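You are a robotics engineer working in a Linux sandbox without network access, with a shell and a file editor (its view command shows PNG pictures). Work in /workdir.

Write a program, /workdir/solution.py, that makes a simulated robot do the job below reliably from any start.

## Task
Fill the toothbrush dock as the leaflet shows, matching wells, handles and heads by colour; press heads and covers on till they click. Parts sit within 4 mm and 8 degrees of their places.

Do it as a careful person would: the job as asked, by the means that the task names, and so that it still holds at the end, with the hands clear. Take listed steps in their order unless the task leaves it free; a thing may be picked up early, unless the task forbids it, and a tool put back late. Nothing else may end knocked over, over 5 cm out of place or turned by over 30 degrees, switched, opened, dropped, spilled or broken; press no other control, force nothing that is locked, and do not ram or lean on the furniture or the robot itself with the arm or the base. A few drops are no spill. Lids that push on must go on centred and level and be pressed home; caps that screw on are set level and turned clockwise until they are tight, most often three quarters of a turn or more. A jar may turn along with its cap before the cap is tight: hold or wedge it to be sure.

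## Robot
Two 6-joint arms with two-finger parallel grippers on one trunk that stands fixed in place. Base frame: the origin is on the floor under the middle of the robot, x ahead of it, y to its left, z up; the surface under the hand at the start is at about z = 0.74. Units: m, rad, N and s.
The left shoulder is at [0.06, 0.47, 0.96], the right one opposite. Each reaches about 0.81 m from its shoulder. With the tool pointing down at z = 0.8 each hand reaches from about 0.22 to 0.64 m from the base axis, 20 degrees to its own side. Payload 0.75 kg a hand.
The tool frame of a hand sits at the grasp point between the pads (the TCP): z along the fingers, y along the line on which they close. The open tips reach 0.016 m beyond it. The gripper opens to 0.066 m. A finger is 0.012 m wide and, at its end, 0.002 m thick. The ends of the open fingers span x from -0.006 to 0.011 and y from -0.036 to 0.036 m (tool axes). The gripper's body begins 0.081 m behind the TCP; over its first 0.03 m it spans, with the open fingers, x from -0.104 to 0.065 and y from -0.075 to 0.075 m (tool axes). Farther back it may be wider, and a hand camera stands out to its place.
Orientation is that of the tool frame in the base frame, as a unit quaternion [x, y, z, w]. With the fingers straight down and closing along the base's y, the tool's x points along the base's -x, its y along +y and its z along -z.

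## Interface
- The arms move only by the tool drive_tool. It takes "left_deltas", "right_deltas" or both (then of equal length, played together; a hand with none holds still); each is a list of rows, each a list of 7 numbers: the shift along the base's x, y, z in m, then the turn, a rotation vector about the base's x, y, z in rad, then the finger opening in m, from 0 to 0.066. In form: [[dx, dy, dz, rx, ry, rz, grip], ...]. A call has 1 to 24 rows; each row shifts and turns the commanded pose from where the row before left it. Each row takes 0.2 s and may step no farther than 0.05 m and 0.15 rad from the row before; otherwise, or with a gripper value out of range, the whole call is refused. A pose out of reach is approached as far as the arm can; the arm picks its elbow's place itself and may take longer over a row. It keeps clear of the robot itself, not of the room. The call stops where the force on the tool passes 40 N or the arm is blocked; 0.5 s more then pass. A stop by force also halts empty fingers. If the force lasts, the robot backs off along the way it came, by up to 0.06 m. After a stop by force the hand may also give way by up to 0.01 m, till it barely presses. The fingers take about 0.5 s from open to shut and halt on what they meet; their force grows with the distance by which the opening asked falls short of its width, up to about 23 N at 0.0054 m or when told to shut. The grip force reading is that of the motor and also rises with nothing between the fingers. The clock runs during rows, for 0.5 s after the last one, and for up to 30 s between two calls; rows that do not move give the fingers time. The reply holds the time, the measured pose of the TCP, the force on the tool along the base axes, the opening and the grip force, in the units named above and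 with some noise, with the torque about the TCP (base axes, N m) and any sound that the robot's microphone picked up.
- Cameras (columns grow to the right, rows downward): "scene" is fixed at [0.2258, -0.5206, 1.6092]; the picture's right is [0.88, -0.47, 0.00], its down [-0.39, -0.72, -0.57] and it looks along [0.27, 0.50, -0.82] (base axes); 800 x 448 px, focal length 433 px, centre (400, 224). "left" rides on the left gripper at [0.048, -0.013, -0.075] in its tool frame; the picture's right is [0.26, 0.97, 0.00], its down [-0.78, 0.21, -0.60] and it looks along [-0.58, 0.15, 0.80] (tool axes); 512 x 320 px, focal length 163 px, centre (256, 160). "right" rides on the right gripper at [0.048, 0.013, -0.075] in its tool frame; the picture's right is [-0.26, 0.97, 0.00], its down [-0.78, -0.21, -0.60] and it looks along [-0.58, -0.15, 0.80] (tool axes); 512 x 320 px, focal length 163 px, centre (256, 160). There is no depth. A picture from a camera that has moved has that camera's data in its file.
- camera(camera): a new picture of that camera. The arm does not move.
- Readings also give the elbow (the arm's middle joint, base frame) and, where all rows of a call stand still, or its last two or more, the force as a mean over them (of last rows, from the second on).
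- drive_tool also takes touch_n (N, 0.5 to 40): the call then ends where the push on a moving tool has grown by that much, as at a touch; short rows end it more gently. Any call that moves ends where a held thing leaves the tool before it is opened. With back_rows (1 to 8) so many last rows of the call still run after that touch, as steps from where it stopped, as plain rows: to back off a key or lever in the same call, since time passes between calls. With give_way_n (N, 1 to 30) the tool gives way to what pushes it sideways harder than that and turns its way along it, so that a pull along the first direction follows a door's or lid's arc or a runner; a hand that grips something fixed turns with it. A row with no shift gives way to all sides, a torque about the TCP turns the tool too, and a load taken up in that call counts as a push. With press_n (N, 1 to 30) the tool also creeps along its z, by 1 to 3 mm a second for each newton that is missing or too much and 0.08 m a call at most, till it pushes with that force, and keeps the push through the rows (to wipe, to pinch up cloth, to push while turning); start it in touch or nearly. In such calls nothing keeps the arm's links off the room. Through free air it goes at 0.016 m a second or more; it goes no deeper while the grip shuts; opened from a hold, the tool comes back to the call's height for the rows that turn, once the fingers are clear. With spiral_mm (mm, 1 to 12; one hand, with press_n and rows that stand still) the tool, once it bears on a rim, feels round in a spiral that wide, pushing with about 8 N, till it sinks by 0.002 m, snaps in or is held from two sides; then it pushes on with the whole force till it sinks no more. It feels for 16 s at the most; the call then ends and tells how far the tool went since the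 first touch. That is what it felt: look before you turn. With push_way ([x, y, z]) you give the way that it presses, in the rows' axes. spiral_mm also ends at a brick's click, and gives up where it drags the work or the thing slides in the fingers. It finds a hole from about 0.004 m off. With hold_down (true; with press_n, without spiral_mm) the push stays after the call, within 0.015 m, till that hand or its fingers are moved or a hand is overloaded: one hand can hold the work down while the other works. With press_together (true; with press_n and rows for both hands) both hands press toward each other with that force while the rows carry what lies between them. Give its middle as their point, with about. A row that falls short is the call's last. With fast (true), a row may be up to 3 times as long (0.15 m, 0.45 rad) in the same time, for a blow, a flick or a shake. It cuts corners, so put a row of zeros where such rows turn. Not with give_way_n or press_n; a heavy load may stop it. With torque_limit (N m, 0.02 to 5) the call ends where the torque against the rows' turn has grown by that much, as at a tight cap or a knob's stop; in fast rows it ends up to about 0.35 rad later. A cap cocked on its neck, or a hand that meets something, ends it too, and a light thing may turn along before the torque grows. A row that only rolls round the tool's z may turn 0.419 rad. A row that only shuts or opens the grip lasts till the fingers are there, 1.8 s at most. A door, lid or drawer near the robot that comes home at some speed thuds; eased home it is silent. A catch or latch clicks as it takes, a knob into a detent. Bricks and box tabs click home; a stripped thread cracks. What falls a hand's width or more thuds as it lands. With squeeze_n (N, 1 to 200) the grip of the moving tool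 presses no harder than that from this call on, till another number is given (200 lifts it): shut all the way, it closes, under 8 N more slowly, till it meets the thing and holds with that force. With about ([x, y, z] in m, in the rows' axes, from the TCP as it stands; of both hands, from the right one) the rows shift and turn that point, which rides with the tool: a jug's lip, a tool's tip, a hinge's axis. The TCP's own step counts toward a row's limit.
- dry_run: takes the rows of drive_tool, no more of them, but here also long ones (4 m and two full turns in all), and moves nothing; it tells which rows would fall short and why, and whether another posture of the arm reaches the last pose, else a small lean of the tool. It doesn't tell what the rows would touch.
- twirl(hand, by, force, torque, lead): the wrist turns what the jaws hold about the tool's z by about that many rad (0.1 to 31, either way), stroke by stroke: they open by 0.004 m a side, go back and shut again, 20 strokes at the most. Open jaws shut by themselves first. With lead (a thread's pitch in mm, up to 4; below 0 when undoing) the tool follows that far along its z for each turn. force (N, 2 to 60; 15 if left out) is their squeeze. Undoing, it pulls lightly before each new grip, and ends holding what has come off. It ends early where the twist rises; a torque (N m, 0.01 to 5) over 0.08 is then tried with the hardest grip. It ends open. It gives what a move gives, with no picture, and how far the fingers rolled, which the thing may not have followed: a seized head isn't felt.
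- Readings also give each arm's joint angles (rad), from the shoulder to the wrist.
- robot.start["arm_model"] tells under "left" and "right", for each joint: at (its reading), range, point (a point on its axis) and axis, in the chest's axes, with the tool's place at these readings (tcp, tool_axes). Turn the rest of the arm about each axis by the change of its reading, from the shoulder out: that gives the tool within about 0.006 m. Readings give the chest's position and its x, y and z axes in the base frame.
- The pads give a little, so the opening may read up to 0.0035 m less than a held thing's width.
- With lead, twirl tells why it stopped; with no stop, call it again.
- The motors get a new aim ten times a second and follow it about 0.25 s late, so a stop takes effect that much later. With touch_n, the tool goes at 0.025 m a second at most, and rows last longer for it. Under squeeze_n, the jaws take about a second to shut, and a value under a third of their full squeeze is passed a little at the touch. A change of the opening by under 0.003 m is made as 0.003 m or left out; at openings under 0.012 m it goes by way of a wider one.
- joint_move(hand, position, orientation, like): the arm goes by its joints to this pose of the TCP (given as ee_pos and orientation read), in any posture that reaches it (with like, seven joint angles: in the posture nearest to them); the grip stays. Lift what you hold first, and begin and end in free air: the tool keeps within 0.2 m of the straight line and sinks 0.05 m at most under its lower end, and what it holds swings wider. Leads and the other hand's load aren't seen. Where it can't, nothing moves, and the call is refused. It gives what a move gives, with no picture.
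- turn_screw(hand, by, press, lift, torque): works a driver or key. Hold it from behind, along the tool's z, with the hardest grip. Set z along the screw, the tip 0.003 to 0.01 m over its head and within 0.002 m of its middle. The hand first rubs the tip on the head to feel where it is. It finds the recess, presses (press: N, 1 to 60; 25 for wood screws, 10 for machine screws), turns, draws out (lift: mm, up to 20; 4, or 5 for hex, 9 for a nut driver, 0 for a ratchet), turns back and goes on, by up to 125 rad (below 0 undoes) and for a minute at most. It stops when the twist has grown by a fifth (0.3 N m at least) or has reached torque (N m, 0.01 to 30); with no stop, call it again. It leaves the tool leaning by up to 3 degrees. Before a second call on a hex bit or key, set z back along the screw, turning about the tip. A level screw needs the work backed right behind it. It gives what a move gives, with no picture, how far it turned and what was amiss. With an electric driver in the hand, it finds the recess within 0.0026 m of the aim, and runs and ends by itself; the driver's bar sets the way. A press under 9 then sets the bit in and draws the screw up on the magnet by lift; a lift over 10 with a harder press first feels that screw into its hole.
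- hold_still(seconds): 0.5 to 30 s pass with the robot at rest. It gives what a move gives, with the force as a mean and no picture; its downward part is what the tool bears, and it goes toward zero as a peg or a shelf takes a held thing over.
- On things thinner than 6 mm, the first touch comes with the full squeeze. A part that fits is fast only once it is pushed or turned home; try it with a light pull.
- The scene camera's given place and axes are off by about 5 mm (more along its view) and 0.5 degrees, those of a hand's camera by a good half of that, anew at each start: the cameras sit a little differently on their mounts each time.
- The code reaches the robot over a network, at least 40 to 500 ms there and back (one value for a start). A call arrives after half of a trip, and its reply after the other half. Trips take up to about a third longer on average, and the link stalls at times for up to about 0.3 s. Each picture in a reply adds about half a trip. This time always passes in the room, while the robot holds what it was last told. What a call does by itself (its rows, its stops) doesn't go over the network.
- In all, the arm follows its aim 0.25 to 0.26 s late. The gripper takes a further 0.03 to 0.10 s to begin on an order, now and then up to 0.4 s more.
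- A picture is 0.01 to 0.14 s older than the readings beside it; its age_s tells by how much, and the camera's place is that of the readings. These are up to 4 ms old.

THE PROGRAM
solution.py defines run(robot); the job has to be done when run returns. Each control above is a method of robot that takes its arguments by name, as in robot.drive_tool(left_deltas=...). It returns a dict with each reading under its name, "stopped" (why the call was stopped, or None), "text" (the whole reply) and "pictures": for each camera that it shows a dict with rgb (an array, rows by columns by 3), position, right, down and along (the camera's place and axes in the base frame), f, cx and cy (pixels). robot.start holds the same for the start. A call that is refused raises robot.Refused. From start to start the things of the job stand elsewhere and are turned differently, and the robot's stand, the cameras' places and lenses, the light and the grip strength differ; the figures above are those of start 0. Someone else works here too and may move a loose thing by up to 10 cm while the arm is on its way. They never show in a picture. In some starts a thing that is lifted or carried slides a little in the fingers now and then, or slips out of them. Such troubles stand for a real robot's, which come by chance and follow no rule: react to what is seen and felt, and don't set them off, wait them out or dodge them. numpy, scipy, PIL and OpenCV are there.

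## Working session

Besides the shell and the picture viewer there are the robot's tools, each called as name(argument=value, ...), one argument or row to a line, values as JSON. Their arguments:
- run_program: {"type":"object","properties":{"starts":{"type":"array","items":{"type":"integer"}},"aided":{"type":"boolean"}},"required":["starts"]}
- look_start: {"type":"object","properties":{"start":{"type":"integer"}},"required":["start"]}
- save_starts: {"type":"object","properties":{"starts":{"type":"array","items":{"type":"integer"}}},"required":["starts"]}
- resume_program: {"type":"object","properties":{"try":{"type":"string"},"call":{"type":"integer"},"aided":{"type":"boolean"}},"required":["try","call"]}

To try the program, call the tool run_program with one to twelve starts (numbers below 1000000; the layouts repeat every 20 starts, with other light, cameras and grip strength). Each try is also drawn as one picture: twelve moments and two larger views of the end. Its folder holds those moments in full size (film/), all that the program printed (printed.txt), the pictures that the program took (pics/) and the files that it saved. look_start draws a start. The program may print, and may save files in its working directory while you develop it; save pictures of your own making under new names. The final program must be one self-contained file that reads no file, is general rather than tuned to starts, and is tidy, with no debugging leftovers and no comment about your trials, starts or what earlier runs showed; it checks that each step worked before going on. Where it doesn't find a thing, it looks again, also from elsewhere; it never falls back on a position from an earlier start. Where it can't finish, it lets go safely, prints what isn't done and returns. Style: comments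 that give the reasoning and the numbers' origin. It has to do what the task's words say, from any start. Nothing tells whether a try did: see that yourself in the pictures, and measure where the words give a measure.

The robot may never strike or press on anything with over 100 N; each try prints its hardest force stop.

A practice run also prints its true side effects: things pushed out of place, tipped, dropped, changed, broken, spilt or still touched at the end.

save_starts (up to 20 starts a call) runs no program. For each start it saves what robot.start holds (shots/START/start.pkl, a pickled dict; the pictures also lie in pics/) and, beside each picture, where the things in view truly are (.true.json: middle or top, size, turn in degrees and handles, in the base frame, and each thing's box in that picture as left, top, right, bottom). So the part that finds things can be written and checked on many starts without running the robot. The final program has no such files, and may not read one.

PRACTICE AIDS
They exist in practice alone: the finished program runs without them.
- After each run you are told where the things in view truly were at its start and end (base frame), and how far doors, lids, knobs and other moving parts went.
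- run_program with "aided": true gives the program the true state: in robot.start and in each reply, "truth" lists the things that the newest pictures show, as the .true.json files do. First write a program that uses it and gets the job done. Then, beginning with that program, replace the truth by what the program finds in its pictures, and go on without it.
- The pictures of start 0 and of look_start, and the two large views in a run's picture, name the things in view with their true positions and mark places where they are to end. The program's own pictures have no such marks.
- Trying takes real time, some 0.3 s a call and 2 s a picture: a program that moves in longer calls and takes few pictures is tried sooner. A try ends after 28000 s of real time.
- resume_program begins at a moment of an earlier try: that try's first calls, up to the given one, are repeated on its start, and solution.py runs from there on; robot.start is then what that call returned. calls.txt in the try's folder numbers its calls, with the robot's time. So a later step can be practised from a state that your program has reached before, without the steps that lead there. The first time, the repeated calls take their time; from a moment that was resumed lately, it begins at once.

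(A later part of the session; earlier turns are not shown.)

```bash
cd /workdir && cat src/g_*.py src/h_*.py
```

```text
# ---------------------------------------------------------------- the job

# Poses of the right hand (x, y, z, heading and tilt in degrees; the left one mirrors them) from which the two cameras
# see the whole table from several sides, and the pose in which it waits.
SURVEY = ((0.33, -0.39, 0.99, 80, -5), (0.36, -0.57, 0.99, 80, 15), (0.59, -0.51, 1.0, 110, 5), (0.57, -0.37, 0.99, 110, -5),
          (0.52, -0.26, 0.99, 80, -5), (0.44, -0.1, 0.99, 35, -5), (0.47, -0.14, 0.99, -50, -5), (0.3, -0.15, 1.0, 10, 40))
PARK = (0.27, -0.5, 1.05, 0, 10)
# The leaflet's steps, with the colours that each needs.
STEPS = {"handle": COLOURS, "head": COLOURS, "cover": (None,) * 4, "pump": (None,)}
PATIENCE = 5
# How far things may be from where they were last seen: any thing, one that was touched, one that stands in the dock
# and was touched, and one in the fingers (tool axes), which the pads keep centred but let slide and pivot.
DRIFT = np.array([0.3 * MM, 0.3 * MM, 0, 0, 0, 0.002])
TOUCHED = np.r_[[3 * MM] * 3, [0.03] * 3]
NUDGED = np.array([MM, MM, 0, 0, 0, 0.003])
IN_HAND = np.array([1.5 * MM, 0, 1.5 * MM, 0, 0.05, 0])


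def stance(hand, x, y, z, heading, tilt):
    return solve_joints(hand, np.array([x, y * SIDE[hand], z]), tool_axes(heading * SIDE[hand] * DEG, tilt * DEG))


class Job:
    def __init__(self, robot):
        self.rig, self.model, self.rng = Rig(robot), Model(), np.random.default_rng(0)
        self.mishaps, self.failures = 0, (Trouble, robot.Refused)

    def things(self, kind):
        return [thing for thing in self.model.things if thing.kind == kind]

    def held(self, hand):
        return next((thing for thing in self.model.things if thing.hand == hand), None)

    def pose(self, thing):
        """Foot and axis of a part in the base frame."""
        position, axes, _ = self.model.pose(thing, self.rig.joints)
        return position, axes[:, 2]

    def tool(self, hand):
        return self.model.true_chain(hand, self.rig.joints[hand])[:2]

    def open_seats(self, kind):
        if kind in SEAT_HEIGHT:
            # A cover shuts its handle off, so it has to wait for the head.
            handles = [part for part in self.things("handle") if part.seat] if kind == "head" else [
                head.seat.carrier for head in self.things("head") if head.seat]
            seats = [Seat(kind, handle.colour if kind == "head" else None, handle) for handle in handles]
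        else:
            seats = [Seat(kind, colour, dock) for dock in self.things("dock") for colour in STEPS[kind]]
        return [seat for seat in seats if all(part.seat != seat for part in self.things(kind))]

    def sits(self, part, seat):
        """Whether the part is home: within the task's 4 mm and 8 degrees, less what the pictures may be off."""
        (foot, way), (position, axis) = seat.pose(), self.pose(part)
        return np.linalg.norm(position - foot) < 3.5 * MM and angle_between(axis, way) < 6 * DEG

    # ------------------------------------------------------------ moving

    def in_the_way(self, hand, postures):
        """Whether the other arm is too near to this one at any of the postures."""
        world = World(self.model, hand, [self.rig.joints[OTHER[hand]]])
        return world.apart(*arm_balls(self.model, hand, np.array(postures), OPEN, self.held(hand))).min() < MARGIN

    def travel(self, hand, goal, insist=True):
        """Goes through free air to a posture. The other arm is parked if there is no way past it, and a move that
        falls short with nothing touched, as one through the straight wrist may, is taken up from where it ended."""
        rig = self.rig
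        for _ in range(4):
            if hand in rig.adrift:
                rig.anchor(hand, rig.joints[hand])
            world = World(self.model, hand, [rig.joints[OTHER[hand]]])
            path = not self.in_the_way(hand, [goal]) and world.route(rig.joints[hand], goal, rig.widths[hand],
                                                                     self.held(hand), self.rng)
            if path and rig.follow(hand, path):
                return
            if not path and insist:
                self.travel(OTHER[hand], stance(OTHER[hand], *PARK), False)
        raise Trouble(f"the {hand} hand finds no free way")

    def park(self, hand):
        self.travel(hand, stance(hand, *PARK))

    def slide(self, hand, position, axes, stride=12 * MM, learn=False):
        """Moves the tool straight to a true pose, by `stride` a row."""
        start, turned = self.tool(hand)
        shares = np.linspace(0, 1, int(np.linalg.norm(position - start) / stride) + 2)[1:, None]
        path = self.model.joints_for(hand, start + shares * (position - start),
                                     turn(shares * turn_vector(axes @ turned.T)) @ turned, self.rig.joints[hand])
        if not ((path > JOINT_LOW) & (path < JOINT_HIGH)).all():
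            raise Trouble(f"the {hand} hand cannot reach")
        self.rig.glide(hand, path, learn=learn)

    def shift(self, hand, vector, stride=12 * MM):
        position, axes = self.tool(hand)
        self.slide(hand, position + vector, axes, stride)

    def settle(self, hand, hold, foot, way, tolerance):
        """Brings the hand to where a part so held has this pose. Every new command ends about 1 mm off at random, so
        it tries till the miss across the part's axis is within the tolerance, which eases as it goes."""
        goal = hold.aligned(self.tool(hand)[1], foot, way)
        for attempt in range(8):
            position, axes = self.tool(hand)
            miss = position + axes @ hold.feet[0] - foot
            dbg('    settle', miss * 1e3)  #dev
            if (np.linalg.norm(np.cross(miss, way)) < tolerance * (1 + 0.15 * attempt) and abs(miss @ way) < 2 * MM
                    and angle_between(axes @ hold.ways[0], way) < DEG * (1 + 0.2 * attempt)):
                return
            self.slide(hand, *goal, learn=True)
        if np.linalg.norm(self.tool(hand)[0] - goal[0]) > 4 * MM:
            raise Trouble(f"the {hand} hand does not get to its place")

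    # ------------------------------------------------------------ looking

    def tour(self):
        """Pictures of the whole table. After a mishap they are taken from somewhat different places."""
        for hand in SIDE:
            self.park(hand)
        views = self.rig.look("scene")
        for hand in SIDE:
            for pose in SURVEY:
                pose = pose + min(self.mishaps, 2) * self.rng.uniform(-1, 1, 5) * [0.015, 0.02, 0, 10, 5]
                postures = np.array([stance(hand, *(pose + [0, 0, rise, 0, 0])) for rise in (0, 0.04, 0.08, 0.12)])
                gaps = World(self.model, hand).clearance(postures, OPEN, self.held(hand))
                postures = postures[(gaps > 1.5 * MARGIN) & np.isfinite(strain(postures))]
                if len(postures):
                    self.travel(hand, postures[0])
                    views += self.rig.look(hand)
            self.park(hand)
        return views

    def missing(self, kind):
        """The colours in which parts of this kind have not been found."""
        found = collections.Counter(part.colour for part in self.things(kind))
        return list((collections.Counter(STEPS[kind]) - found).elements())

    def survey(self):
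        """Looks at the whole table, forgets what is not where it was, and seeks all that is missing. At first, and
        when mishaps pile up, the errors of arms and cameras are fitted afresh as more things are known."""
        model, views = self.model, self.tour()
        self.views = views  #dev
        afresh = not model.things or self.mishaps == 2
        if model.things:
            self.revise(views)
        elif not find_dock(model, views):
            raise Trouble("the dock is not in sight")
        search = Search(model, views)
        search.find_boards()
        # The large and coloured things come first: they refine the cameras, and hide no more of the rest.
        for kinds in (["handle"], ["pump", "head"], ["cover"]):
            if afresh:
                model.calibrate(views)
            for kind in kinds:
                for colour in self.missing(kind):
                    search.find_part(kind, colour)
        if afresh:
            model.update(views, (4, 3, 2), afresh=True)
        for board in self.things("board"):
            spots = np.reshape([(head.position - board.position) @ board.axes for head in self.things("head")], (-1, 3))
            across = spots[(np.abs(spots) < [0.1, 0.065, 0.02]).all(1), 1]
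            if len(across) and not len(board.pegs):
                board.pegs = PEGS * [1, -np.sign(across.mean()), 1, 1]
        for kind in STEPS:
            for seat, part in itertools.product(self.open_seats(kind), self.things(kind)):
                if part.colour == seat.colour and not part.hand and not part.seat and self.sits(part, seat):
                    part.seat = seat
        say('survey t %.0f' % self.rig.reply['t'], len(model.things), 'things; missing', [(k, c) for k in STEPS for c in self.missing(k)])  #dev

    def revise(self, views):
        """Fits the known things to a new tour. What has clicked onto a handle goes where that goes."""
        model = self.model
        for thing in model.things:
            model.loosen(thing, IN_HAND if thing.hand else NUDGED if thing.seat or thing.kind in BOXES else TOUCHED)
        support = model.update(views, (6, 3, 2))
        dbg('revise', *[f'{thing} {support[thing].astype(int)}' for thing in model.things])  #dev
        dock = self.things("dock")[0]
        if unseen(*support[dock]):
            Search(model, views).follow_dock(dock, [part for part in model.things if part.seat])
            support = model.update(views, (6, 3, 2))
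        for thing in list(model.things):
            if thing.seat and thing.seat.carrier is not dock:
                gone = thing.seat.carrier not in model.things
            else:
                gone = thing is not dock and not thing.hand and (thing.lost or support[thing][0] < 0.3 * support[thing][1] + 5)
            if gone:
                say('  gone', thing)  #dev
                model.remove(thing)

    def inspect(self, *things):
        """Fits all things to new pictures and gives their support. These ones, and all loose parts, must not be
        missing where they should show."""
        model = self.model
        resting = [thing for thing in model.things if not thing.hand]
        for thing in resting:
            model.loosen(thing, DRIFT)
        views = self.rig.look(*SIDE, "scene")
        support = model.update(views, (10, 5, 2), only=resting)
        for part in filter(None, map(self.held, SIDE)):
            support[part] = model.pursue(views, part, IN_HAND, self.rng)
        self.views = views  #dev
        say('  look', *[f'{thing} {np.int_(support[thing])}' for thing in things], '| low:', *[f'{thing} {np.int_(s)}' for thing, s in support.items() if s[0] < 0.35 * s[1] and s[1] > 15])  #dev
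        self.check(*things)  #dev
        for thing in model.things:
            if (thing in things or thing.kind in PROFILES and not thing.seat) and unseen(*support[thing]):
                self.lose(thing)
        return support

    def lose(self, thing):
        """A loose part is then sought anew in the next survey; till then it still counts as something in the way."""
        thing.lost = thing.kind in PROFILES and not thing.hand and not thing.seat
        raise Trouble(f"the {thing} is not where it was")

    def watch(self, hand, points, postures):
        """Puts the idle hand where it sees the points from the side and is clear of the other's postures."""
        worker = OTHER[hand]
        axes = self.model.true_chain(worker, postures[-1])[1]
        q = viewpoint(World(self.model, hand, [self.rig.joints[worker], *postures]), self.rig.joints[hand], points,
                      arm_balls(self.model, worker, postures[-1][None], 0.03), axes[:, 2] - axes[:, 0])
        self.travel(hand, stance(hand, *PARK) if q is None else q)

    # ------------------------------------------------------------ handling

    def grips(self, hand, part):
        """Whether the opening fits the part, whose thinnest stretch worth holding has half its full width."""
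        return part.radius - MM < self.rig.widths[hand] < 2 * part.radius + 2 * MM

    def take(self, part, plan):
        """Takes the part and lifts it; gives False, having touched nothing, if the plan no longer fits its pose."""
        rig, model, hand, hold = self.rig, self.model, plan.hand, plan.hold
        position, axes = model.true_chain(hand, plan.here)[:2]
        before = model.joints_for(hand, position - STAND_OFF * axes[:, 2], axes, plan.here)
        if self.in_the_way(hand, [plan.here]):
            self.park(OTHER[hand])
        self.travel(hand, before)
        model.loosen(part, TOUCHED * ([1, 1, 0.1, 0.1, 0.1, 0] if part.axes[2, 2] > 0.95 else [1, 1, 0.2, 0.5, 0.5, 2]))
        # From this near, more than half of a part's outline fits. Less will do once a survey has found it there again.
        fits, due = self.inspect(part)[part]
        if fits < max((0.5 - 0.1 * self.mishaps) * due, 25):
            self.lose(part)
        goal = hold.aligned(axes, *self.pose(part))
        if np.linalg.norm(goal[0] - position) > 6 * MM or angle_between(goal[1][:, 1], axes[:, 1]) > 8 * DEG:
            return False
        rig.fingers(hand, hold.widths(part)[0] + 2 * TAKING_GAP)
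        self.slide(hand, *goal)
        self.settle(hand, hold, *self.pose(part), 1.2 * MM)
        rig.fingers(hand, 0)
        say('  width %.1f' % (rig.widths[hand] * 1e3))  #dev
        if not self.grips(hand, part):
            self.let_go(hand, part)
            model.remove(part)
            raise Trouble(f"the {part} is not in the fingers")
        model.hand_over(part, hand, rig.joints)
        # The pads centre the part and turn it square to them.
        part.position[1] = 0
        part.axes = frame_along(unit(part.axes[:, 2] * [1, 0, 1]))
        model.forget(part, slice(None))
        model.loosen(part, [MM, 0.4 * MM, MM, 0.015, 0.02, 0.015])
        self.shift(hand, LIFT * UP, 8 * MM)
        return True

    def let_go(self, hand, part):
        rig = self.rig
        rig.push(hand, rig.joints[hand], 0 * UP)
        # The opening reads about 1.5 mm less than the width of what is held.
        rig.fingers(hand, rig.widths[hand] + 1.5 * MM + 2 * LEAVING_GAP if part.hand else 2 * (part.radius + TAKING_GAP))
        if part.hand:
            self.model.hand_over(part, None, rig.joints)
            self.model.loosen(part, TOUCHED)
        self.shift(hand, -STAND_OFF * self.tool(hand)[1][:, 2])
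        rig.fingers(hand, OPEN)

    def carry(self, part, plan, foot, way, lowest, height):
        """Brings the held part to `height` over a pose; the other hand watches it and what lies below, to `lowest`."""
        model, hand = self.model, plan.hand
        axes = model.true_chain(hand, plan.there)[1]
        over = model.joints_for(hand, *plan.hold.aligned(axes, foot + height * UP, way), plan.there)
        sight = OTHER[hand], foot + np.outer(np.linspace(lowest, height + 0.055, 6), UP)
        self.watch(*sight, [*np.linspace(self.rig.joints[hand], over, 4)[1:-1], plan.there, over])
        watching = self.rig.command[OTHER[hand]]
        self.travel(hand, over)
        if self.rig.command[OTHER[hand]] is not watching:
            self.watch(*sight, [plan.there, over])

    def look_in_hand(self, part, *others):
        if not self.grips(part.hand, part):
            raise Trouble(f"the {part} has slipped")
        for other in others:
            self.model.loosen(other, NUDGED)
        self.inspect(part, *others)

    def height(self, part, seat):
        foot, way = seat.pose()
        return (self.pose(part)[0] - foot) @ way

    def lower(self, part, seat, height):
        """Moves the held part to `height` over its seat; tells whether it got there."""
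        foot, way = seat.pose()
        self.slide(part.hand, *Hold.of(part).aligned(self.tool(part.hand)[1], foot + height * way, way), 4 * MM)
        say('  stage %.0f' % (height * 1e3), (self.pose(part)[0] - foot) * 1e3, np.array(self.rig.reply[part.hand + '_contact_force']))  #dev
        return self.height(part, seat) < height + 3 * MM

    def insert(self, part, seat):
        """Lines the part up by the pictures and lowers it; where it lands on a rim, it lifts it and starts again."""
        first, *stages = np.array(STAGES[part.kind]) * MM
        for _ in range(4):
            for _ in range(2):
                self.look_in_hand(part, seat.carrier)
                foot, way = seat.pose()
                self.settle(part.hand, Hold.of(part), foot + first * way, way, 0.8 * MM)
            # A stage may also be missed by the arm's own scatter, so each gets a second command.
            if all(self.lower(part, seat, height) or self.lower(part, seat, height - MM) for height in stages):
                return
            self.lower(part, seat, first + 3 * MM)
        raise Trouble(f"the {part} does not go in")

    def press(self, part, seat):
        """Pushes the part home along its seat's axis: lightly into a well, and harder and harder, up to the 30 N that
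        a push fit may need, till a head or cover clicks. Tells whether it did."""
        rig, hand, (foot, way), clicks = self.rig, part.hand, seat.pose(), self.rig.clicks
        for force in (5, 10, 15, 20, 25, 30) if part.kind in SEAT_HEIGHT else (4,):
            aim = Hold.of(part).aligned(self.tool(hand)[1], foot + self.height(part, seat) * way, way)
            rig.push(hand, self.model.joints_for(hand, *aim, rig.joints[hand]), -force * way)
            say('  push', force, (self.pose(part)[0] - foot) * 1e3, np.array(self.rig.reply[hand + '_contact_force']))  #dev
            if rig.clicks > clicks:
                return True
        return part.kind not in SEAT_HEIGHT

    def fit(self, part, seat, plan):
        rig, hand = self.rig, plan.hand
        self.carry(part, plan, *seat.pose(), -0.03 if part.kind in SEAT_HEIGHT else WELL_DEPTH + 3 * MM,
                   (STAGES[part.kind][0] + 8) * MM)
        clicks = rig.clicks
        self.insert(part, seat)
        for _ in range(3):
            if rig.clicks > clicks or self.press(part, seat):
                break
            rig.push(hand, rig.joints[hand], 0 * UP)
            self.look_in_hand(part, seat.carrier)
        clicked = rig.clicks > clicks
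        part.seat = seat if clicked else None
        self.let_go(hand, part)
        self.model.loosen(seat.carrier, NUDGED)
        self.inspect(part, seat.carrier)
        say('  final', (self.pose(part)[0] - seat.pose()[0]) * 1e3, 'tilt %.1f' % (angle_between(self.pose(part)[1], seat.pose()[1]) / DEG), 'clicked', clicked)  #dev
        if not clicked and not self.sits(part, seat):
            raise Trouble(f"the {part} is not home")
        part.seat = seat
        self.mishaps = 0

    def set_aside(self, part, stop, plan):
        """Stands or lays the held part on the table."""
        hand, (foot, way) = plan.hand, stop
        self.carry(part, plan, foot, way, 0, LIFT)
        self.look_in_hand(part)
        for height in (6 * MM, 0):
            self.slide(hand, *Hold.of(part).aligned(self.tool(hand)[1], foot + height * UP, way), 5 * MM)
        self.rig.push(hand, self.rig.joints[hand], -4 * UP)
        self.let_go(hand, part)
        self.inspect(part)

    def move(self, part, seat, plan, stop):
        say('aside' if stop else 'fit', part, plan.hand, 't %.0f' % self.rig.reply['t'], 'cost %.2f' % plan.cost, 'slant %.0f' % (angle_between(-plan.hold.ways[0], UP) / DEG), plan.hold.feet[0] * 1e3, 'q', plan.there, *((stop[0] * 1e3, stop[1]) if stop else ()))  #dev
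        if part.hand or self.take(part, plan):
            if stop:
                self.set_aside(part, stop, plan)
            else:
                self.fit(part, seat, plan)

    def withdraw(self, hand):
        """Gets a hand out of whatever it was in at a mishap: a held part straight up, empty fingers straight back."""
        part, world = self.held(hand), World(self.model, hand)
        if part and not self.grips(hand, part):
            self.model.remove(part)
        elif part and part.seat:
            self.let_go(hand, part)
        elif part and world.clearance(self.rig.joints[hand][None], self.rig.widths[hand], part)[0] < 0:
            self.shift(hand, STAGES[part.kind][0] * MM * UP, 6 * MM)
        if not self.held(hand) and self.rig.grip[hand] < OPEN:
            if world.clearance(self.rig.joints[hand][None], OPEN)[0] < MARGIN:
                self.shift(hand, -STAND_OFF * self.tool(hand)[1][:, 2])
            self.rig.fingers(hand, OPEN)

    # ------------------------------------------------------------ the steps of the leaflet

    def planner(self, kind):
        return Planner(self.model, self.rig.joints, kind, self.rng, self.mishaps)

    def put_away(self, part):
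        """Brings a part whose turn it is not to a free place on the table."""
        seats = self.open_seats(part.kind) if part.kind == "pump" else []
        _, plan, stop = self.planner(part.kind).by_stop(part, seats[0] if seats else None)
        if plan:
            self.move(part, None, plan, stop)

    def clear_dock(self):
        """Puts away whatever lies over the wells."""
        dock = self.things("dock")[0]
        for part in list(self.model.things):
            if part.kind in PROFILES and not part.seat and not part.hand and part.axes[2, 2] < 0.95:
                points = (part.position + part.solid.corners @ part.axes.T - dock.position) @ dock.axes
                if (np.abs(points[:, :2]) < dock.solid.half[:2] - 5 * MM).all(1).any():
                    self.put_away(part)

    def step(self, kind):
        """Fits all parts of one kind. A part takes one move, or two with a stop; the rest is for surprises."""
        for _ in range(4 * len(STEPS[kind]) + 2):
            seats, held = self.open_seats(kind), [part for part in self.model.things if part.hand]
            if not seats:
                return
            if held and held[0].kind != kind:
                self.put_away(held[0])
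                continue
            move = self.planner(kind).next_move(seats, held or [part for part in self.things(kind) if not part.seat])
            if not move:
                break
            self.move(*move)
        raise Trouble(f"a {kind} is missing or out of reach")

    def work(self):
        """Takes the steps in their order. After a mishap it looks at the whole table again and goes on from what it
        finds there; a step that has failed PATIENCE times in a row is left undone."""
        steps = list(STEPS)
        for _ in range(len(STEPS) * PATIENCE + 10):
            kind = steps[0]
            try:
                for hand in SIDE:
                    with contextlib.suppress(*self.failures):
                        self.withdraw(hand)
                self.survey()
                if self.mishaps < 2 and any(map(self.missing, steps)):
                    raise Trouble("not all parts are in sight")
                if not any(map(self.held, SIDE)):
                    self.clear_dock()
                for kind in steps:
                    self.step(kind)
                return
            except self.failures as trouble:
                print(f"looking again, since {trouble}")
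                dbg(f"TROUBLE {trouble}")  #dev
                self.mishaps += 1
                if self.mishaps >= PATIENCE:
                    steps.remove(kind)
                    self.mishaps = 0
                if not steps:
                    return

    def finish(self):
        """Puts down what is still held, takes the hands away, and tells what is not done."""
        for hand in SIDE:
            for _ in range(3):
                with contextlib.suppress(*self.failures):
                    self.withdraw(hand)
                    if self.held(hand):
                        self.put_away(self.held(hand))
                    self.park(hand)
                    break
        undone = [f"{count} x {kind}" for kind in STEPS
                  for count in [len(STEPS[kind]) - sum(bool(part.seat) for part in self.things(kind))] if count]
        print("not done: " + ", ".join(undone) if undone else "the dock is filled")
def run(robot):
    job = Job(robot)
    job.work()
    job.finish()
```

```bash
cd /workdir && cat work/dev.py work/p_all.py work/ev.py work/t22.py; ls runs | tail -12
```

```text
# ---- dev hooks
import pickle as _pk, time as _time
np.set_printoptions(precision=1,suppress=True,linewidth=200)
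LOG=dict(views=[],moves=[],truth={},events=[])
class Spy:
    def __init__(s,robot): s._r=robot; s.start=robot.start; s.Refused=robot.Refused; s.n=0; s.keys=set(); s.truth=robot.start.get('truth',[])
    def __getattr__(s,k):
        def f(**kw):
            s.n+=1; r=getattr(s._r,k)(**kw)
            if k!='camera':
                odd=[l for l in r['text'].split('\n') if not l.startswith(('t:','left_','right_','chest','left joints','right joints','truth'))]
                if odd: say('  !!',s.n,' | '.join(odd)[:200])
                new=set(r)-s.keys; s.keys|=new
                if new: dbg('keys',new)
            if k=='camera':
                s.truth=r.get('truth',[])
                for t in s.truth: LOG['truth'][(t['name'],tuple(t['centre']))]=t
            return r
        return f
_look,_glide=Rig.look,Rig.glide
def _l(s,*c):
    V=_look(s,*c)
    for v in V: LOG['views'].append(dict(camera=v.camera,rgb=v.rgb,f=v.focal,centre=v.centre,given=v.given,joints=v.joints,widths=v.widths,n=s.robot.n,truth=s.robot.truth))
    return V
def _g(s,hand,path,*a,**k):
    q0=s.joints[hand].copy(); tr=s.trim[hand].copy(); r=_glide(s,hand,path,*a,**k)
    LOG['moves'].append((hand,q0,np.array(path),s.joints[hand].copy(),tr,s.command[hand].copy(),s.robot.n)); return r
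Rig.look,Rig.glide=_l,_g
def dump(): _pk.dump(LOG,open('log.pkl','wb'))
_lines=open('debug.txt','w')
def dbg(*a): print(*a,file=_lines,flush=True)
def say(*a): print(*a); dbg(*a)
def _check(s,*things):
    dbg('   event',len(LOG['events']))
    T=list({(t['name'],tuple(t['centre'])):t for v in LOG['views'][-3:] for t in v['truth']}.values())
    for th in things:
        p,a=s.pose(th); c=p+a*(th.length/2 if th.kind not in BOXES else th.solid.half[2])
        cand=[t for t in T if th.kind==t['name'].split()[-1] and (th.colour not in COLOURS or th.colour in t['name'])]
        if cand:
            t=min(cand,key=lambda t:np.linalg.norm(c-t['centre'])); say('   vs truth',th,(c-t['centre'])*1e3,'tilt %.1f/%d'%(angle_between(a,UP)/DEG,t['tilt']),t['foot_top_z'],'hold',th.position*1e3 if th.hand else '')
    LOG['events'].append((len(LOG['views']),_pk.dumps(s.model.__dict__['errors']),[(t.kind,t.colour,t.position.copy(),t.axes.copy(),t.hand) for t in s.model.things]))
Job.check=_check
def run(robot):
    job=Job(Spy(robot))
    try:
        job.work(); job.finish()
    except Exception:
        import traceback; dbg(traceback.format_exc()); print(traceback.format_exc()[-300:])
    dump()
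say=dbg
"""ev.py RUN EVENT... : draws the model over the three views of an inspect; no EVENT lists them"""
from dv import *
def view_of(d,grey=None):
    p,R=d['given']; return View(d['camera'],dict(rgb=d['rgb'],f=d['f'],cx=d['centre'][0]+.5,cy=d['centre'][1]+.5,position=p,right=R[:,0],down=R[:,1],along=R[:,2]),d['joints'],d['widths'],grey)
def event(L,k):
    n,err,things=L['events'][k]; m=Model(); m.errors=pickle.loads(err)
    for kind,col,p,R,hand in things:
        t=m.add(Thing(kind,col,p,R),np.zeros(6)); t.hand=hand
    grey={}
    for d in L['views'][max(0,n-40):n-3]: grey[d['camera']]=view_of(d,grey.get(d['camera'])).grey
    return m,[view_of(d,grey.get(d['camera'])) for d in L['views'][n-3:n]]
def crop(m,v,im,sc,centre,half=(150,100)):
    c=v.project(centre[None])[0][0]; c=np.clip(c,half,np.array(v.rgb.shape[1::-1])-half).astype(int)
    return im[(c[1]-half[1])*sc:(c[1]+half[1])*sc,(c[0]-half[0])*sc:(c[0]+half[0])*sc]
if __name__=='__main__':
    L=pickle.load(open(f'../runs/{sys.argv[1]}/log.pkl','rb'))
    ims=[]
    for k in map(int,sys.argv[2:]):
        m,V=event(L,k); dock=[t for t in m.things if t.kind=='dock'][0]
        for v in V:
            m.aim(v); im=draw(m,v,2); ims.append(crop(m,v,im,2,dock.position+.12*UP,(130,130)))
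    grid(ims,3)
# dry planning of the whole job on truth models
from dv import *
import sol, json, glob
def truth_model(s):
    T={}
    for f in glob.glob(f'/workdir/shots/{s}/pics/*.true.json'):
        for t in json.load(open(f))['things']: T[(t['name'],tuple(t['centre']))]=t
    m=Model()
    for t in T.values():
        th=from_truth(t)
        if th: m.add(th,np.zeros(6))
    for b in m.things:
        if b.kind=='board':
            spots=np.reshape([(h.position-b.position)@b.axes for h in m.things if h.kind=='head'],(-1,3))
            a=spots[(np.abs(spots)<[.1,.065,.02]).all(1),1]
            if len(a): b.pegs=PEGS*[1,-np.sign(a.mean()),1,1]
    return m
def dry(m,name):
    job=Job.__new__(Job); job.model=m; job.rng=np.random.default_rng(0); job.mishaps=0
    class R: joints={h:stance(h,*PARK) for h in SIDE}
    job.rig=R; out=[]
    def move(part,seat,plan,stop):
        if stop:
            part.position,part.axes=stop[0],frame_along(stop[1]); out.append('[%s %.1f %s]'%(plan.hand[0].upper(),plan.cost,'up' if stop[1][2]>.5 else 'lie'))
        else:
            part.position,w=seat.pose(); part.axes=EYE; part.seat=seat
            out.append('%s%s%s %.1f/%.0f'%(part.kind[:2],(part.colour or seat.carrier.colour[0])[0],plan.hand[0].upper(),plan.cost,angle_between(-plan.hold.ways[0],UP)/DEG))
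    job.move=move; t0=time.time()
    job.clear_dock()
    for kind in STEPS:
        try: job.step(kind)
        except Trouble as e: out.append('TROUBLE %s(missing %d)'%(kind,len(job.missing(kind))))
    print(name,*out,'%.0fs'%(time.time()-t0),sep=', ',flush=True)
if __name__=='__main__':
    for i in sys.argv[1:]: dry(truth_model(int(i)),i)
016_start1
016_start2
017_start1
017_start2
018_start0
018_start11
018_start12
018_start3
018_start4
018_start6
018_start8
018_start9
```

```bash
cd /workdir && cat work/dv.py | head -90; cat work/ew.py; grep -n -v "^    \|^ *settle" runs/018_start8/debug.txt | cut -c1-230 | sed -n 1,200p
```

```text
"""offline helpers"""
from sol import *
import pickle,sys,time
np.set_printoptions(precision=2,suppress=True,linewidth=200)
def q6(r,h): return np.delete(np.array(r[h+'_joint angles']),2)
def mkview(c,r,p): return View(c,p,{h:q6(r,h) for h in SIDE},{h:r[h+'_width'] for h in SIDE})
def draw(m,v,sc=2,limit=2):
    im=cv2.resize(np.ascontiguousarray(v.rgb[:,:,::-1]),None,fx=sc,fy=sc,interpolation=cv2.INTER_CUBIC)
    e=m.measure(v,m.cov*0,limit,None)
    if e is None: return im
    px=m.linearise(v,e)[0]
    for p,f,o,b,l in zip(px,e.found,e.offset,e.blocked,e.looks):
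        c=(0,255,0) if f and abs(o)<.5 else (0,255,255) if f and abs(o)<1 else (255,0,255) if f else (128,128,128) if b or l=='white' else (0,0,255)
        cv2.circle(im,tuple(((p+.5)*sc-.5).round().astype(int).tolist()),1,c,-1)
    return im
def grid(ims,cols=2,f='z.png'):
    h=max(i.shape[0] for i in ims);w=max(i.shape[1] for i in ims)
    ims=[np.pad(i,((0,h-i.shape[0]),(0,w-i.shape[1]),(0,0))) for i in ims]; ims+=[ims[0]*0]*(-len(ims)%cols)
    cv2.imwrite('/workdir/work/'+f,np.vstack([np.hstack(ims[i:i+cols]) for i in range(0,len(ims),cols)]))
def from_truth(t):
    n=t['name']; c=np.array(t['centre'],float); Z=about(2,t.get('yaw',0)*DEG)
    if n=='toothbrush dock': return Thing('dock',COLOURS,[*c[:2],TABLE],Z)
    if 'board' in n: return Thing('board',None,[*c[:2],TABLE],Z)
    kind=n.split()[-1]
    if kind not in PROFILES: return None
    th=Thing(kind,n.split()[0] if kind in('handle','head') else None,c,Z@about(1,t['tilt']*DEG))
    th.position=c-th.axes[:,2]*th.length/2
    if t['tilt']==0: th.position[2]=t['foot_top_z'][0]
    return th
def side(v,p,R,L,sc=6,w=22):
    """picture on the plane through the axis that faces the camera"""
    a=R[:,2]; e=unit(np.cross(a,v.position-p)); zz,xx=np.mgrid[L/MM+8:-8:-1/sc,-w:w:1/sc]
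    px=v.project(p+zz[...,None]*MM*a+xx[...,None]*MM*e)[0].astype(np.float32)
    im=cv2.remap(np.ascontiguousarray(v.rgb[:,:,::-1]),px,None,cv2.INTER_CUBIC)
    for z in range(0,int(L/MM)+8,5):
        y=int((L/MM+8-z)*sc); cv2.line(im,(0,y),(12 if z%10 else 22,y),(0,0,0),1)
        if z%10==0: cv2.putText(im,str(z),(2,y-2),0,.35,(0,0,200),1)
    return im
def load(f):
    L=pickle.load(open(f,'rb')); V=[]; grey={}
    for d in L['views']:
        p,R=d['given']; v=View(d['camera'],dict(rgb=d['rgb'],f=d['f'],cx=d['centre'][0]+.5,cy=d['centre'][1]+.5,position=p,right=R[:,0],down=R[:,1],along=R[:,2]),d['joints'],d['widths'],grey.get(d['camera']))
        grey[v.camera]=v.grey; v.n=d['n']; v.truth=d['truth']; V.append(v)
    return L,V
import glob
SURV=sorted(glob.glob('/workdir/runs/006*/log.pkl')+glob.glob('/workdir/runs/009*/log.pkl'))
"""ew.py RUN EVENT...: full hand views with overlay"""
from ev import *
L=pickle.load(open(f'../runs/{sys.argv[1]}/log.pkl','rb')); ims=[]
for k in map(int,sys.argv[2:]):
    m,V=event(L,k)
    for v in V[:2]:
        m.aim(v); ims.append(cv2.resize(draw(m,v,2),None,fx=.8,fy=.8,interpolation=cv2.INTER_AREA))
    print(k,V[0].focal,V[1].focal,V[2].focal,'\n',m.errors[:17]*1e3,'\n',m.errors[17:34]*1e3)
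grid(ims,2)
1:keys {'right_width', 'chest position', 'right_ft_torque', 'chest axes', 'right_ee_pos', 'left_orientation', 'left_contact_force', 'stopped', 'left_ee_pos', 'right_elbow', 'left_finger_force', 'right_contact_force', 'left_ft_torq
2:keys {"left joints allow a turn about the tool's z of"}
3:keys {"right joints allow a turn about the tool's z of"}
4:board 0.5642749667167664
6:board 0.5595574975013733
8:blue handle strength 0.62 [612.8 296.5 747.6] [-0.1  0.1  1. ]
10:pink handle strength 0.81 [609.7 374.4 741.2] [-0.1  0.   1. ]
12:green handle strength 0.82 [612.4 227.  741.1] [-0.   0.1  1. ]
14:yellow handle strength 0.83 [545.  261.3 740.9] [-0.1  0.1  1. ]
16:pump strength 0.60 [357.8  92.3 753.9] [1.  0.3 0.1]
19:blue head strength 0.46 [783.7  82.3 793.2] [-0.6  0.5  0.6]
22:pink head strength 0.68 [ 525.  -339.2  749. ] [-0.   0.1  1. ]
24:green head strength 0.66 [763.2  61.4 804.3] [ 0.5 -0.5 -0.7]
27:yellow head strength 0.65 [781.5  25.4 773.5] [-0.5  0.5  0.7]
30:cover strength 0.64 [ 566.5 -361.2  767.8] [ 0.9 -0.5 -0.2]
33:cover strength 0.61 [ 575.8 -397.4  760.2] [-0.9  0.4  0. ]
36:cover strength 0.61 [ 375.3 -176.   761.6] [-0.  -1.  -0.1]
39:cover strength 0.56 [ 409.9 -269.1  758.8] [-0.3 -0.9 -0.1]
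42:survey t 91 16 things; missing []
43:fit green handle left t 91 cost 0.46 slant 40 [64.9  0.  77.3] q [ 0.7  0.9  0.9 -0.1  0.6 -0. ]
44:  look green handle [234 253] | low: blue head [16 59]
45:   event 0
46:   vs truth green handle [-3.6  1.3  1. ] tilt 0.1/0 [0.748, 0.887] hold 
47:keys {'left_mean force', 'right_mean force'}
50:  width 25.0
51:  look green handle [193 242] dock [279 360] | low: pink head [ 0 66]
52:   event 1
53:   vs truth green handle [-2.6  0.4  0.8] tilt 0.2/1 [0.786, 0.926] hold [64.6  0.1 77.9]
54:   vs truth dock [-3.   0.9 -0. ] tilt 0.0/0 [0.74, 0.776] hold 
55:TROUBLE the pink head is not where it was
56:  !! 77 heard: thud, thud | stopped in row 18 (left hand): the held thing left the tool; the commanded pose is now the measured one
57:keys {'heard', 'stopped in row 18 (left hand)'}
58:TROUBLE the left arm fell short: stopped in row 18 (left hand): the held thing left the tool; the commanded pose is now the measured one
59:revise dock [1100 1390] board [341 411] board [356 394] blue handle [650 874] pink handle [882 939] yellow handle [1012 1125] pump [1078 1222] blue head [15 44] pink head [200 276] green head [ 66 125] yellow head [ 79 169] cov
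60:  gone blue head
61:  gone pink head
62:green handle strength 0.79 [319.5 480.3 755. ] [ 1.   0.2 -0. ]
65:blue head strength 0.52 [ 518.9 -239.5  746.2] [0.  0.1 1. ]
67:pink head strength 0.70 [ 524.8 -339.3  745.9] [-0.1  0.1  1. ]
69:survey t 286 16 things; missing []
70:fit green handle left t 286 cost 1.39 slant 70 [94.7  0.  41.7] q [ 0.9  0.9  1.3  1.  -0.5 -0.9]
71:  look green handle [88 88] | low:
72:   event 2
73:   vs truth green handle [-3.1  1.4 -1. ] tilt 91.2/91 [0.734, 0.774] hold 
75:  width 25.0
76:  look green handle [181 223] dock [192 252] | low: yellow head [ 38 109]
77:   event 3
78:   vs truth green handle [-3.3  1.   0.7] tilt 0.4/0 [0.788, 0.927] hold [94.3  1.  40.9]
79:   vs truth dock [-3.   0.8 -0. ] tilt 0.0/0 [0.74, 0.776] hold 
82:  look green handle [179 226] dock [191 259] | low: green head [31 96]
83:   event 4
84:   vs truth green handle [-3.3  0.4  1. ] tilt 0.2/0 [0.78, 0.919] hold [94.5  1.  40.7]
85:   vs truth dock [-3.   0.8 -0. ] tilt 0.0/0 [0.74, 0.776] hold 
88:  stage 19 [-1.   0.2 17.2] [ 3.1 -2.5 -1.8]
89:  stage 2 [-1.   0.5  0.2] [-1.3  0.  -0.6]
90:  push 4 [-1.  -0.1  0.2] [-0.4  1.4  2.9]
91:  look green handle [209 241] dock [311 404] | low: green head [ 37 106]
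92:   event 5
93:   vs truth green handle [-3.   0.5  0.7] tilt 0.1/0 [0.752, 0.891] hold 
94:   vs truth dock [-3.3  0.7 -0. ] tilt 0.0/0 [0.74, 0.776] hold 
95:  final [-0.9 -0.3  0.2] tilt 0.1 clicked False
96:fit pink handle left t 350 cost 0.11 slant 30 [45.   0.  76.6] q [ 0.7  0.9  1.  -0.1  0.7 -0. ]
97:  look pink handle [179 183] | low:
98:   event 6
99:   vs truth pink handle [-2.9  0.7  0.3] tilt 0.1/0 [0.748, 0.887] hold 
103:  width 25.4
104:  look pink handle [189 236] dock [255 348] | low: blue head [13 52] pink head [ 6 18]
105:   event 7
106:   vs truth pink handle [-3.6  0.4  0.6] tilt 0.5/0 [0.787, 0.926] hold [46.9  0.6 76.2]
107:   vs truth dock [-3.2  1.  -0. ] tilt 0.0/0 [0.74, 0.776] hold 
112:  look pink handle [176 238] dock [263 353] | low: blue head [14 49]
113:   event 8
114:   vs truth pink handle [-3.   1.7  0.4] tilt 0.2/0 [0.781, 0.92] hold [47.4  0.6 75.8]
115:   vs truth dock [-3.1  1.1 -0. ] tilt 0.0/0 [0.74, 0.776] hold 
123:  stage 19 [-1.9  1.2 17.9] [-3.7  2.3 -1.7]
124:  stage 2 [0.6 0.2 0.5] [ 5.4 -4.3 -0.9]
125:  push 4 [0.7 0.2 0.4] [ 0.6 -0.6  1.9]
126:  look pink handle [174 222] dock [291 391] | low: blue head [ 9 52]
127:   event 9
128:   vs truth pink handle [-3.9  0.7  0.6] tilt 0.4/0 [0.752, 0.891] hold 
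129:   vs truth dock [-3.2  1.1 -0. ] tilt 0.0/0 [0.74, 0.776] hold 
130:  final [-0.6  0.9  0.1] tilt 0.4 clicked False
131:fit yellow handle left t 419 cost 1.50 slant 70 [94.7  0.  41.7] q [ 1.   1.1  0.9  1.5 -0.7 -1.4]
132:  look yellow handle [284 305] | low:
133:   event 10
134:   vs truth yellow handle [-3.4  0.6  0.8] tilt 0.1/0 [0.748, 0.887] hold 
137:  width 25.0
138:  look yellow handle [216 240] dock [146 217] | low: yellow head [ 32 110]
139:   event 11
140:   vs truth yellow handle [-4.2  0.8  0.5] tilt 0.3/0 [0.791, 0.93] hold [93.2  0.  41.7]
141:   vs truth dock [-3.3  0.8 -0. ] tilt 0.0/0 [0.74, 0.776] hold 
146:  look yellow handle [209 250] dock [132 206] | low: yellow head [ 37 113]
147:   event 12
148:   vs truth yellow handle [-3.4  1.  -0.2] tilt 0.1/0 [0.78, 0.919] hold [93.3  0.  41.5]
149:   vs truth dock [-3.3  0.7 -0. ] tilt 0.0/0 [0.74, 0.776] hold 
152:  stage 19 [-0.5 -0.2 16.3] [ 3.1 -3.5 -1.7]
153:  stage 2 [-0.1 -0.1  1.5] [ 0.1 -1.  -1.5]
154:  push 4 [-1.1 -0.6  0.1] [ 0.5 -2.4  2.8]
155:  look yellow handle [205 243] dock [196 317] | low:
156:   event 13
157:   vs truth yellow handle [-3.8  0.2  0.6] tilt 0.2/0 [0.752, 0.891] hold 
158:   vs truth dock [-3.5  0.9 -0. ] tilt 0.0/0 [0.74, 0.776] hold 
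159:  final [-1.3 -0.9  0.1] tilt 0.2 clicked False
160:fit blue handle left t 473 cost 0.04 slant 30 [45.   0.  76.6] q [ 0.6  0.8  1.2 -0.   0.6 -0.2]
161:  look blue handle [157 207] | low:
162:   event 14
163:   vs truth blue handle [-3.   0.8  0.6] tilt 0.1/0 [0.748, 0.887] hold 
165:  width 25.4
166:  look blue handle [173 236] dock [181 297] | low: green head [21 69] yellow head [17 68]
167:   event 15
168:   vs truth blue handle [-3.7  1.1 -0. ] tilt 1.1/1 [0.787, 0.926] hold [46.4  0.6 76.8]
169:   vs truth dock [-3.2  0.7 -0. ] tilt 0.0/0 [0.74, 0.776] hold 
174:  look blue handle [149 219] dock [168 291] | low: green head [20 67] yellow head [19 68] blue head [ 7 27]
175:   event 16
176:   vs truth blue handle [-3.5  1.1 -0. ] tilt 0.2/0 [0.779, 0.918] hold [46.   0.6 76.8]
177:   vs truth dock [-3.2  0.8 -0. ] tilt 0.0/0 [0.74, 0.776] hold 
180:  stage 19 [-1.2  2.  16.5] [-1.2  1.1 -1.3]
181:  stage 2 [-0.3  1.7  0.9] [ 1.5 -0.8 -1.2]
182:  push 4 [-0.1  0.1  0.5] [ 2.1 -0.9  2.7]
183:  look blue handle [170 225] dock [180 321] | low: blue head [ 7 38]
184:   event 17
185:   vs truth blue handle [-3.1  1.2  0.8] tilt 0.2/0 [0.752, 0.891] hold 
186:   vs truth dock [-3.3  0.8 -0. ] tilt 0.0/0 [0.74, 0.776] hold 
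187:  final [0.3 0.7 0.3] tilt 0.2 clicked False
188:aside pink head right t 529 cost 0.37 slant 20 [10.   0.  26.4] q [ 0.8  0.7  1.5 -0.   0.5  0. ] [420. -60. 740.] [0. 0. 1.]
189:  look pink head [ 72 120] | low: blue head [ 33 113]
190:   event 18
191:   vs truth pink head [-2.7 -0.2 -0.6] tilt 0.3/0 [0.748, 0.816] hold 
195:  width 14.0
196:  !! 258 heard: thud
197:  look pink head [52 75] | low: cover [34 98] cover [14 56]
198:   event 19
199:   vs truth pink head [-3.4  0.6 -1.3] tilt 1.1/1 [0.785, 0.854] hold [10.7  0.1 25.5]
200:  look pink head [ 77 104] | low:
201:   event 20
202:   vs truth pink head [-2.8  0.5 -0.6] tilt 0.3/0 [0.74, 0.808] hold 
203:fit pink head left t 595 cost 0.45 slant 30 [13.  0. 25.] q [ 0.7  0.8  0.9 -0.   0.9 -0.1]
204:  look pink head [117 151] | low: cover [ 22 116] cover [ 27 113]
205:   event 21
206:   vs truth pink head [-3.   0.3 -0.6] tilt 0.1/0 [0.74, 0.808] hold 
207:TROUBLE the cover is not where it was
208:revise dock [ 561 1172] board [353 395] board [414 465] blue handle [612 900] pink handle [635 860] yellow handle [653 924] pump [853 951] green head [ 79 154] yellow head [ 97 219] cover [ 55 477] cover [ 65 517] cover [422 4
209:  gone cover
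210:  gone cover
211:cover strength 0.57 [ 483.6 -539.7  757.8] [ 0.9 -0.5 -0.1]
214:cover strength 0.39 [ 508.1 -185.   832.7] [ 0.1 -0.1 -1. ]
216:cover strength 0.26 [ 519.2 -283.7  766.5] [-0.1 -0.1  1. ]
218:cover strength 0.25 [ 526.9 -206.6  740.2] [-0.1  0.1  1. ]
220:survey t 715 15 things; missing [('cover', None)]
221:TROUBLE not all parts are in sight
222:revise dock [432 927] board [390 457] board [369 443] blue handle [521 766] pink handle [525 735] yellow handle [603 852] pump [801 892] green head [36 59] yellow head [45 75] cover [487 566] cover [482 562] green handle [549 
223:cover strength 0.37 [ 508.9 -184.3  828.9] [ 0.1 -0.1 -1. ]
225:cover strength 0.24 [ 519.3 -283.   772. ] [-0.1 -0.1  1. ]
227:cover strength 0.23 [483.1 -76.8 861.2] [-0.2  0.7  0.6]
230:survey t 804 15 things; missing [('cover', None)]
231:fit pink head left t 804 cost 0.46 slant 30 [13.  0. 25.] q [ 0.7  0.8  0.9 -0.1  0.9 -0. ]
232:  look pink head [114 146] | low:
233:   event 22
234:   vs truth pink head [-3.   0.2 -0.7] tilt 0.3/0 [0.74, 0.808] hold 
236:  width 14.4
237:  look pink head [ 79 100] pink handle [180 225] | low: blue head [14 52]
238:   event 23
239:   vs truth pink head [-1.8  0.1  0.5] tilt 4.9/0 [0.905, 0.974] hold [12.7 -0.3 22.6]
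240:   vs truth pink handle [-4.   0.6  0.4] tilt 0.1/0 [0.752, 0.891] hold 
244:  look pink head [75 96] pink handle [169 216] | low: blue head [15 52]
245:   event 24
246:   vs truth pink head [-1.2  0.  -0.2] tilt 1.5/5 [0.894, 0.963] hold [12.9 -0.3 22.5]
247:   vs truth pink handle [-3.9  0.6  0.5] tilt 0.1/0 [0.752, 0.891] hold 
250:  stage 14 [ 0.  -0.3 13.5] [-0.2  0.  -0.8]
251:  stage 10 [-0.6 -0.1 11.1] [-0.9  0.3  0.3]
252:  push 5 [-1.7  0.4 10.1] [-2.   1.4  3.9]
253:  push 10 [-2.3  0.7  6.8] [ 0.1 -0.1  7.2]
254:  push 15 [-1.3  0.5  5. ] [ 1.3 -1.3 13.1]
255:  !! 380 heard: snap
256:  push 20 [-1.9  1.9 -0.4] [-1.6  1.4 16.5]
257:  look pink head [ 94 118] pink handle [168 213] | low: blue head [12 51]
258:   event 25
259:   vs truth pink head [-3.1  0.5 -0. ] tilt 1.1/1 [0.873, 0.941] hold 
260:   vs truth pink handle [-3.7  0.6  0.5] tilt 0.1/0 [0.752, 0.891] hold 
261:  final [-0.2 -0.1  0.3] tilt 1.0 clicked True
262:aside blue head right t 880 cost 0.32 slant 20 [10.   0.  26.4] q [ 0.9  0.8  1.4 -0.   0.6  0.1] [420. -30. 740.] [0. 0. 1.]
263:  look blue head [ 40 104] | low:
264:   event 26
265:   vs truth blue head [-2.1  0.2 -0.5] tilt 0.4/0 [0.748, 0.816] hold 
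266:TROUBLE the blue head is not where it was
267:revise dock [442 983] board [380 428] board [372 424] blue handle [517 786] pink handle [466 695] yellow handle [598 845] pump [1036 1145] green head [42 99] yellow head [ 55 118] cover [403 470] cover [361 419] green handle [
268:  gone blue head
269:blue head strength 0.54 [784.7  82.8 788. ] [-0.5  0.5  0.7]
272:cover strength 0.50 [ 519.4 -229.2  740. ] [-0.  -0.1  1. ]
274:cover strength 0.39 [ 513.4 -182.6  744.1] [-0.  -0.1  1. ]
276:cover strength 0.34 [ 525.  -245.1  746.5] [ 0.  -0.1  1. ]
278:survey t 990 15 things; missing [('cover', None)]
279:TROUBLE not all parts are in sight
280:revise dock [ 514 1070] board [399 454] board [344 381] blue handle [472 719] pink handle [510 738] yellow handle [660 907] pump [849 938] green head [ 76 170] yellow head [ 48 137] cover [417 499] cover [483 559] green handle
281:cover strength 0.49 [ 521.6 -227.9  739.1] [-0.  -0.1  1. ]
283:cover strength 0.40 [ 509.4 -177.9  827. ] [ 0.2 -0.5 -0.9]
286:survey t 1077 16 things; missing []
287:TROUBLE a head is missing or out of reach
288:revise dock [390 871] board [302 351] board [324 366] blue handle [408 587] pink handle [402 583] yellow handle [515 719] pump [796 878] green head [ 53 147] yellow head [ 82 152] cover [450 512] cover [347 417] green handle [
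289:  gone cover
```

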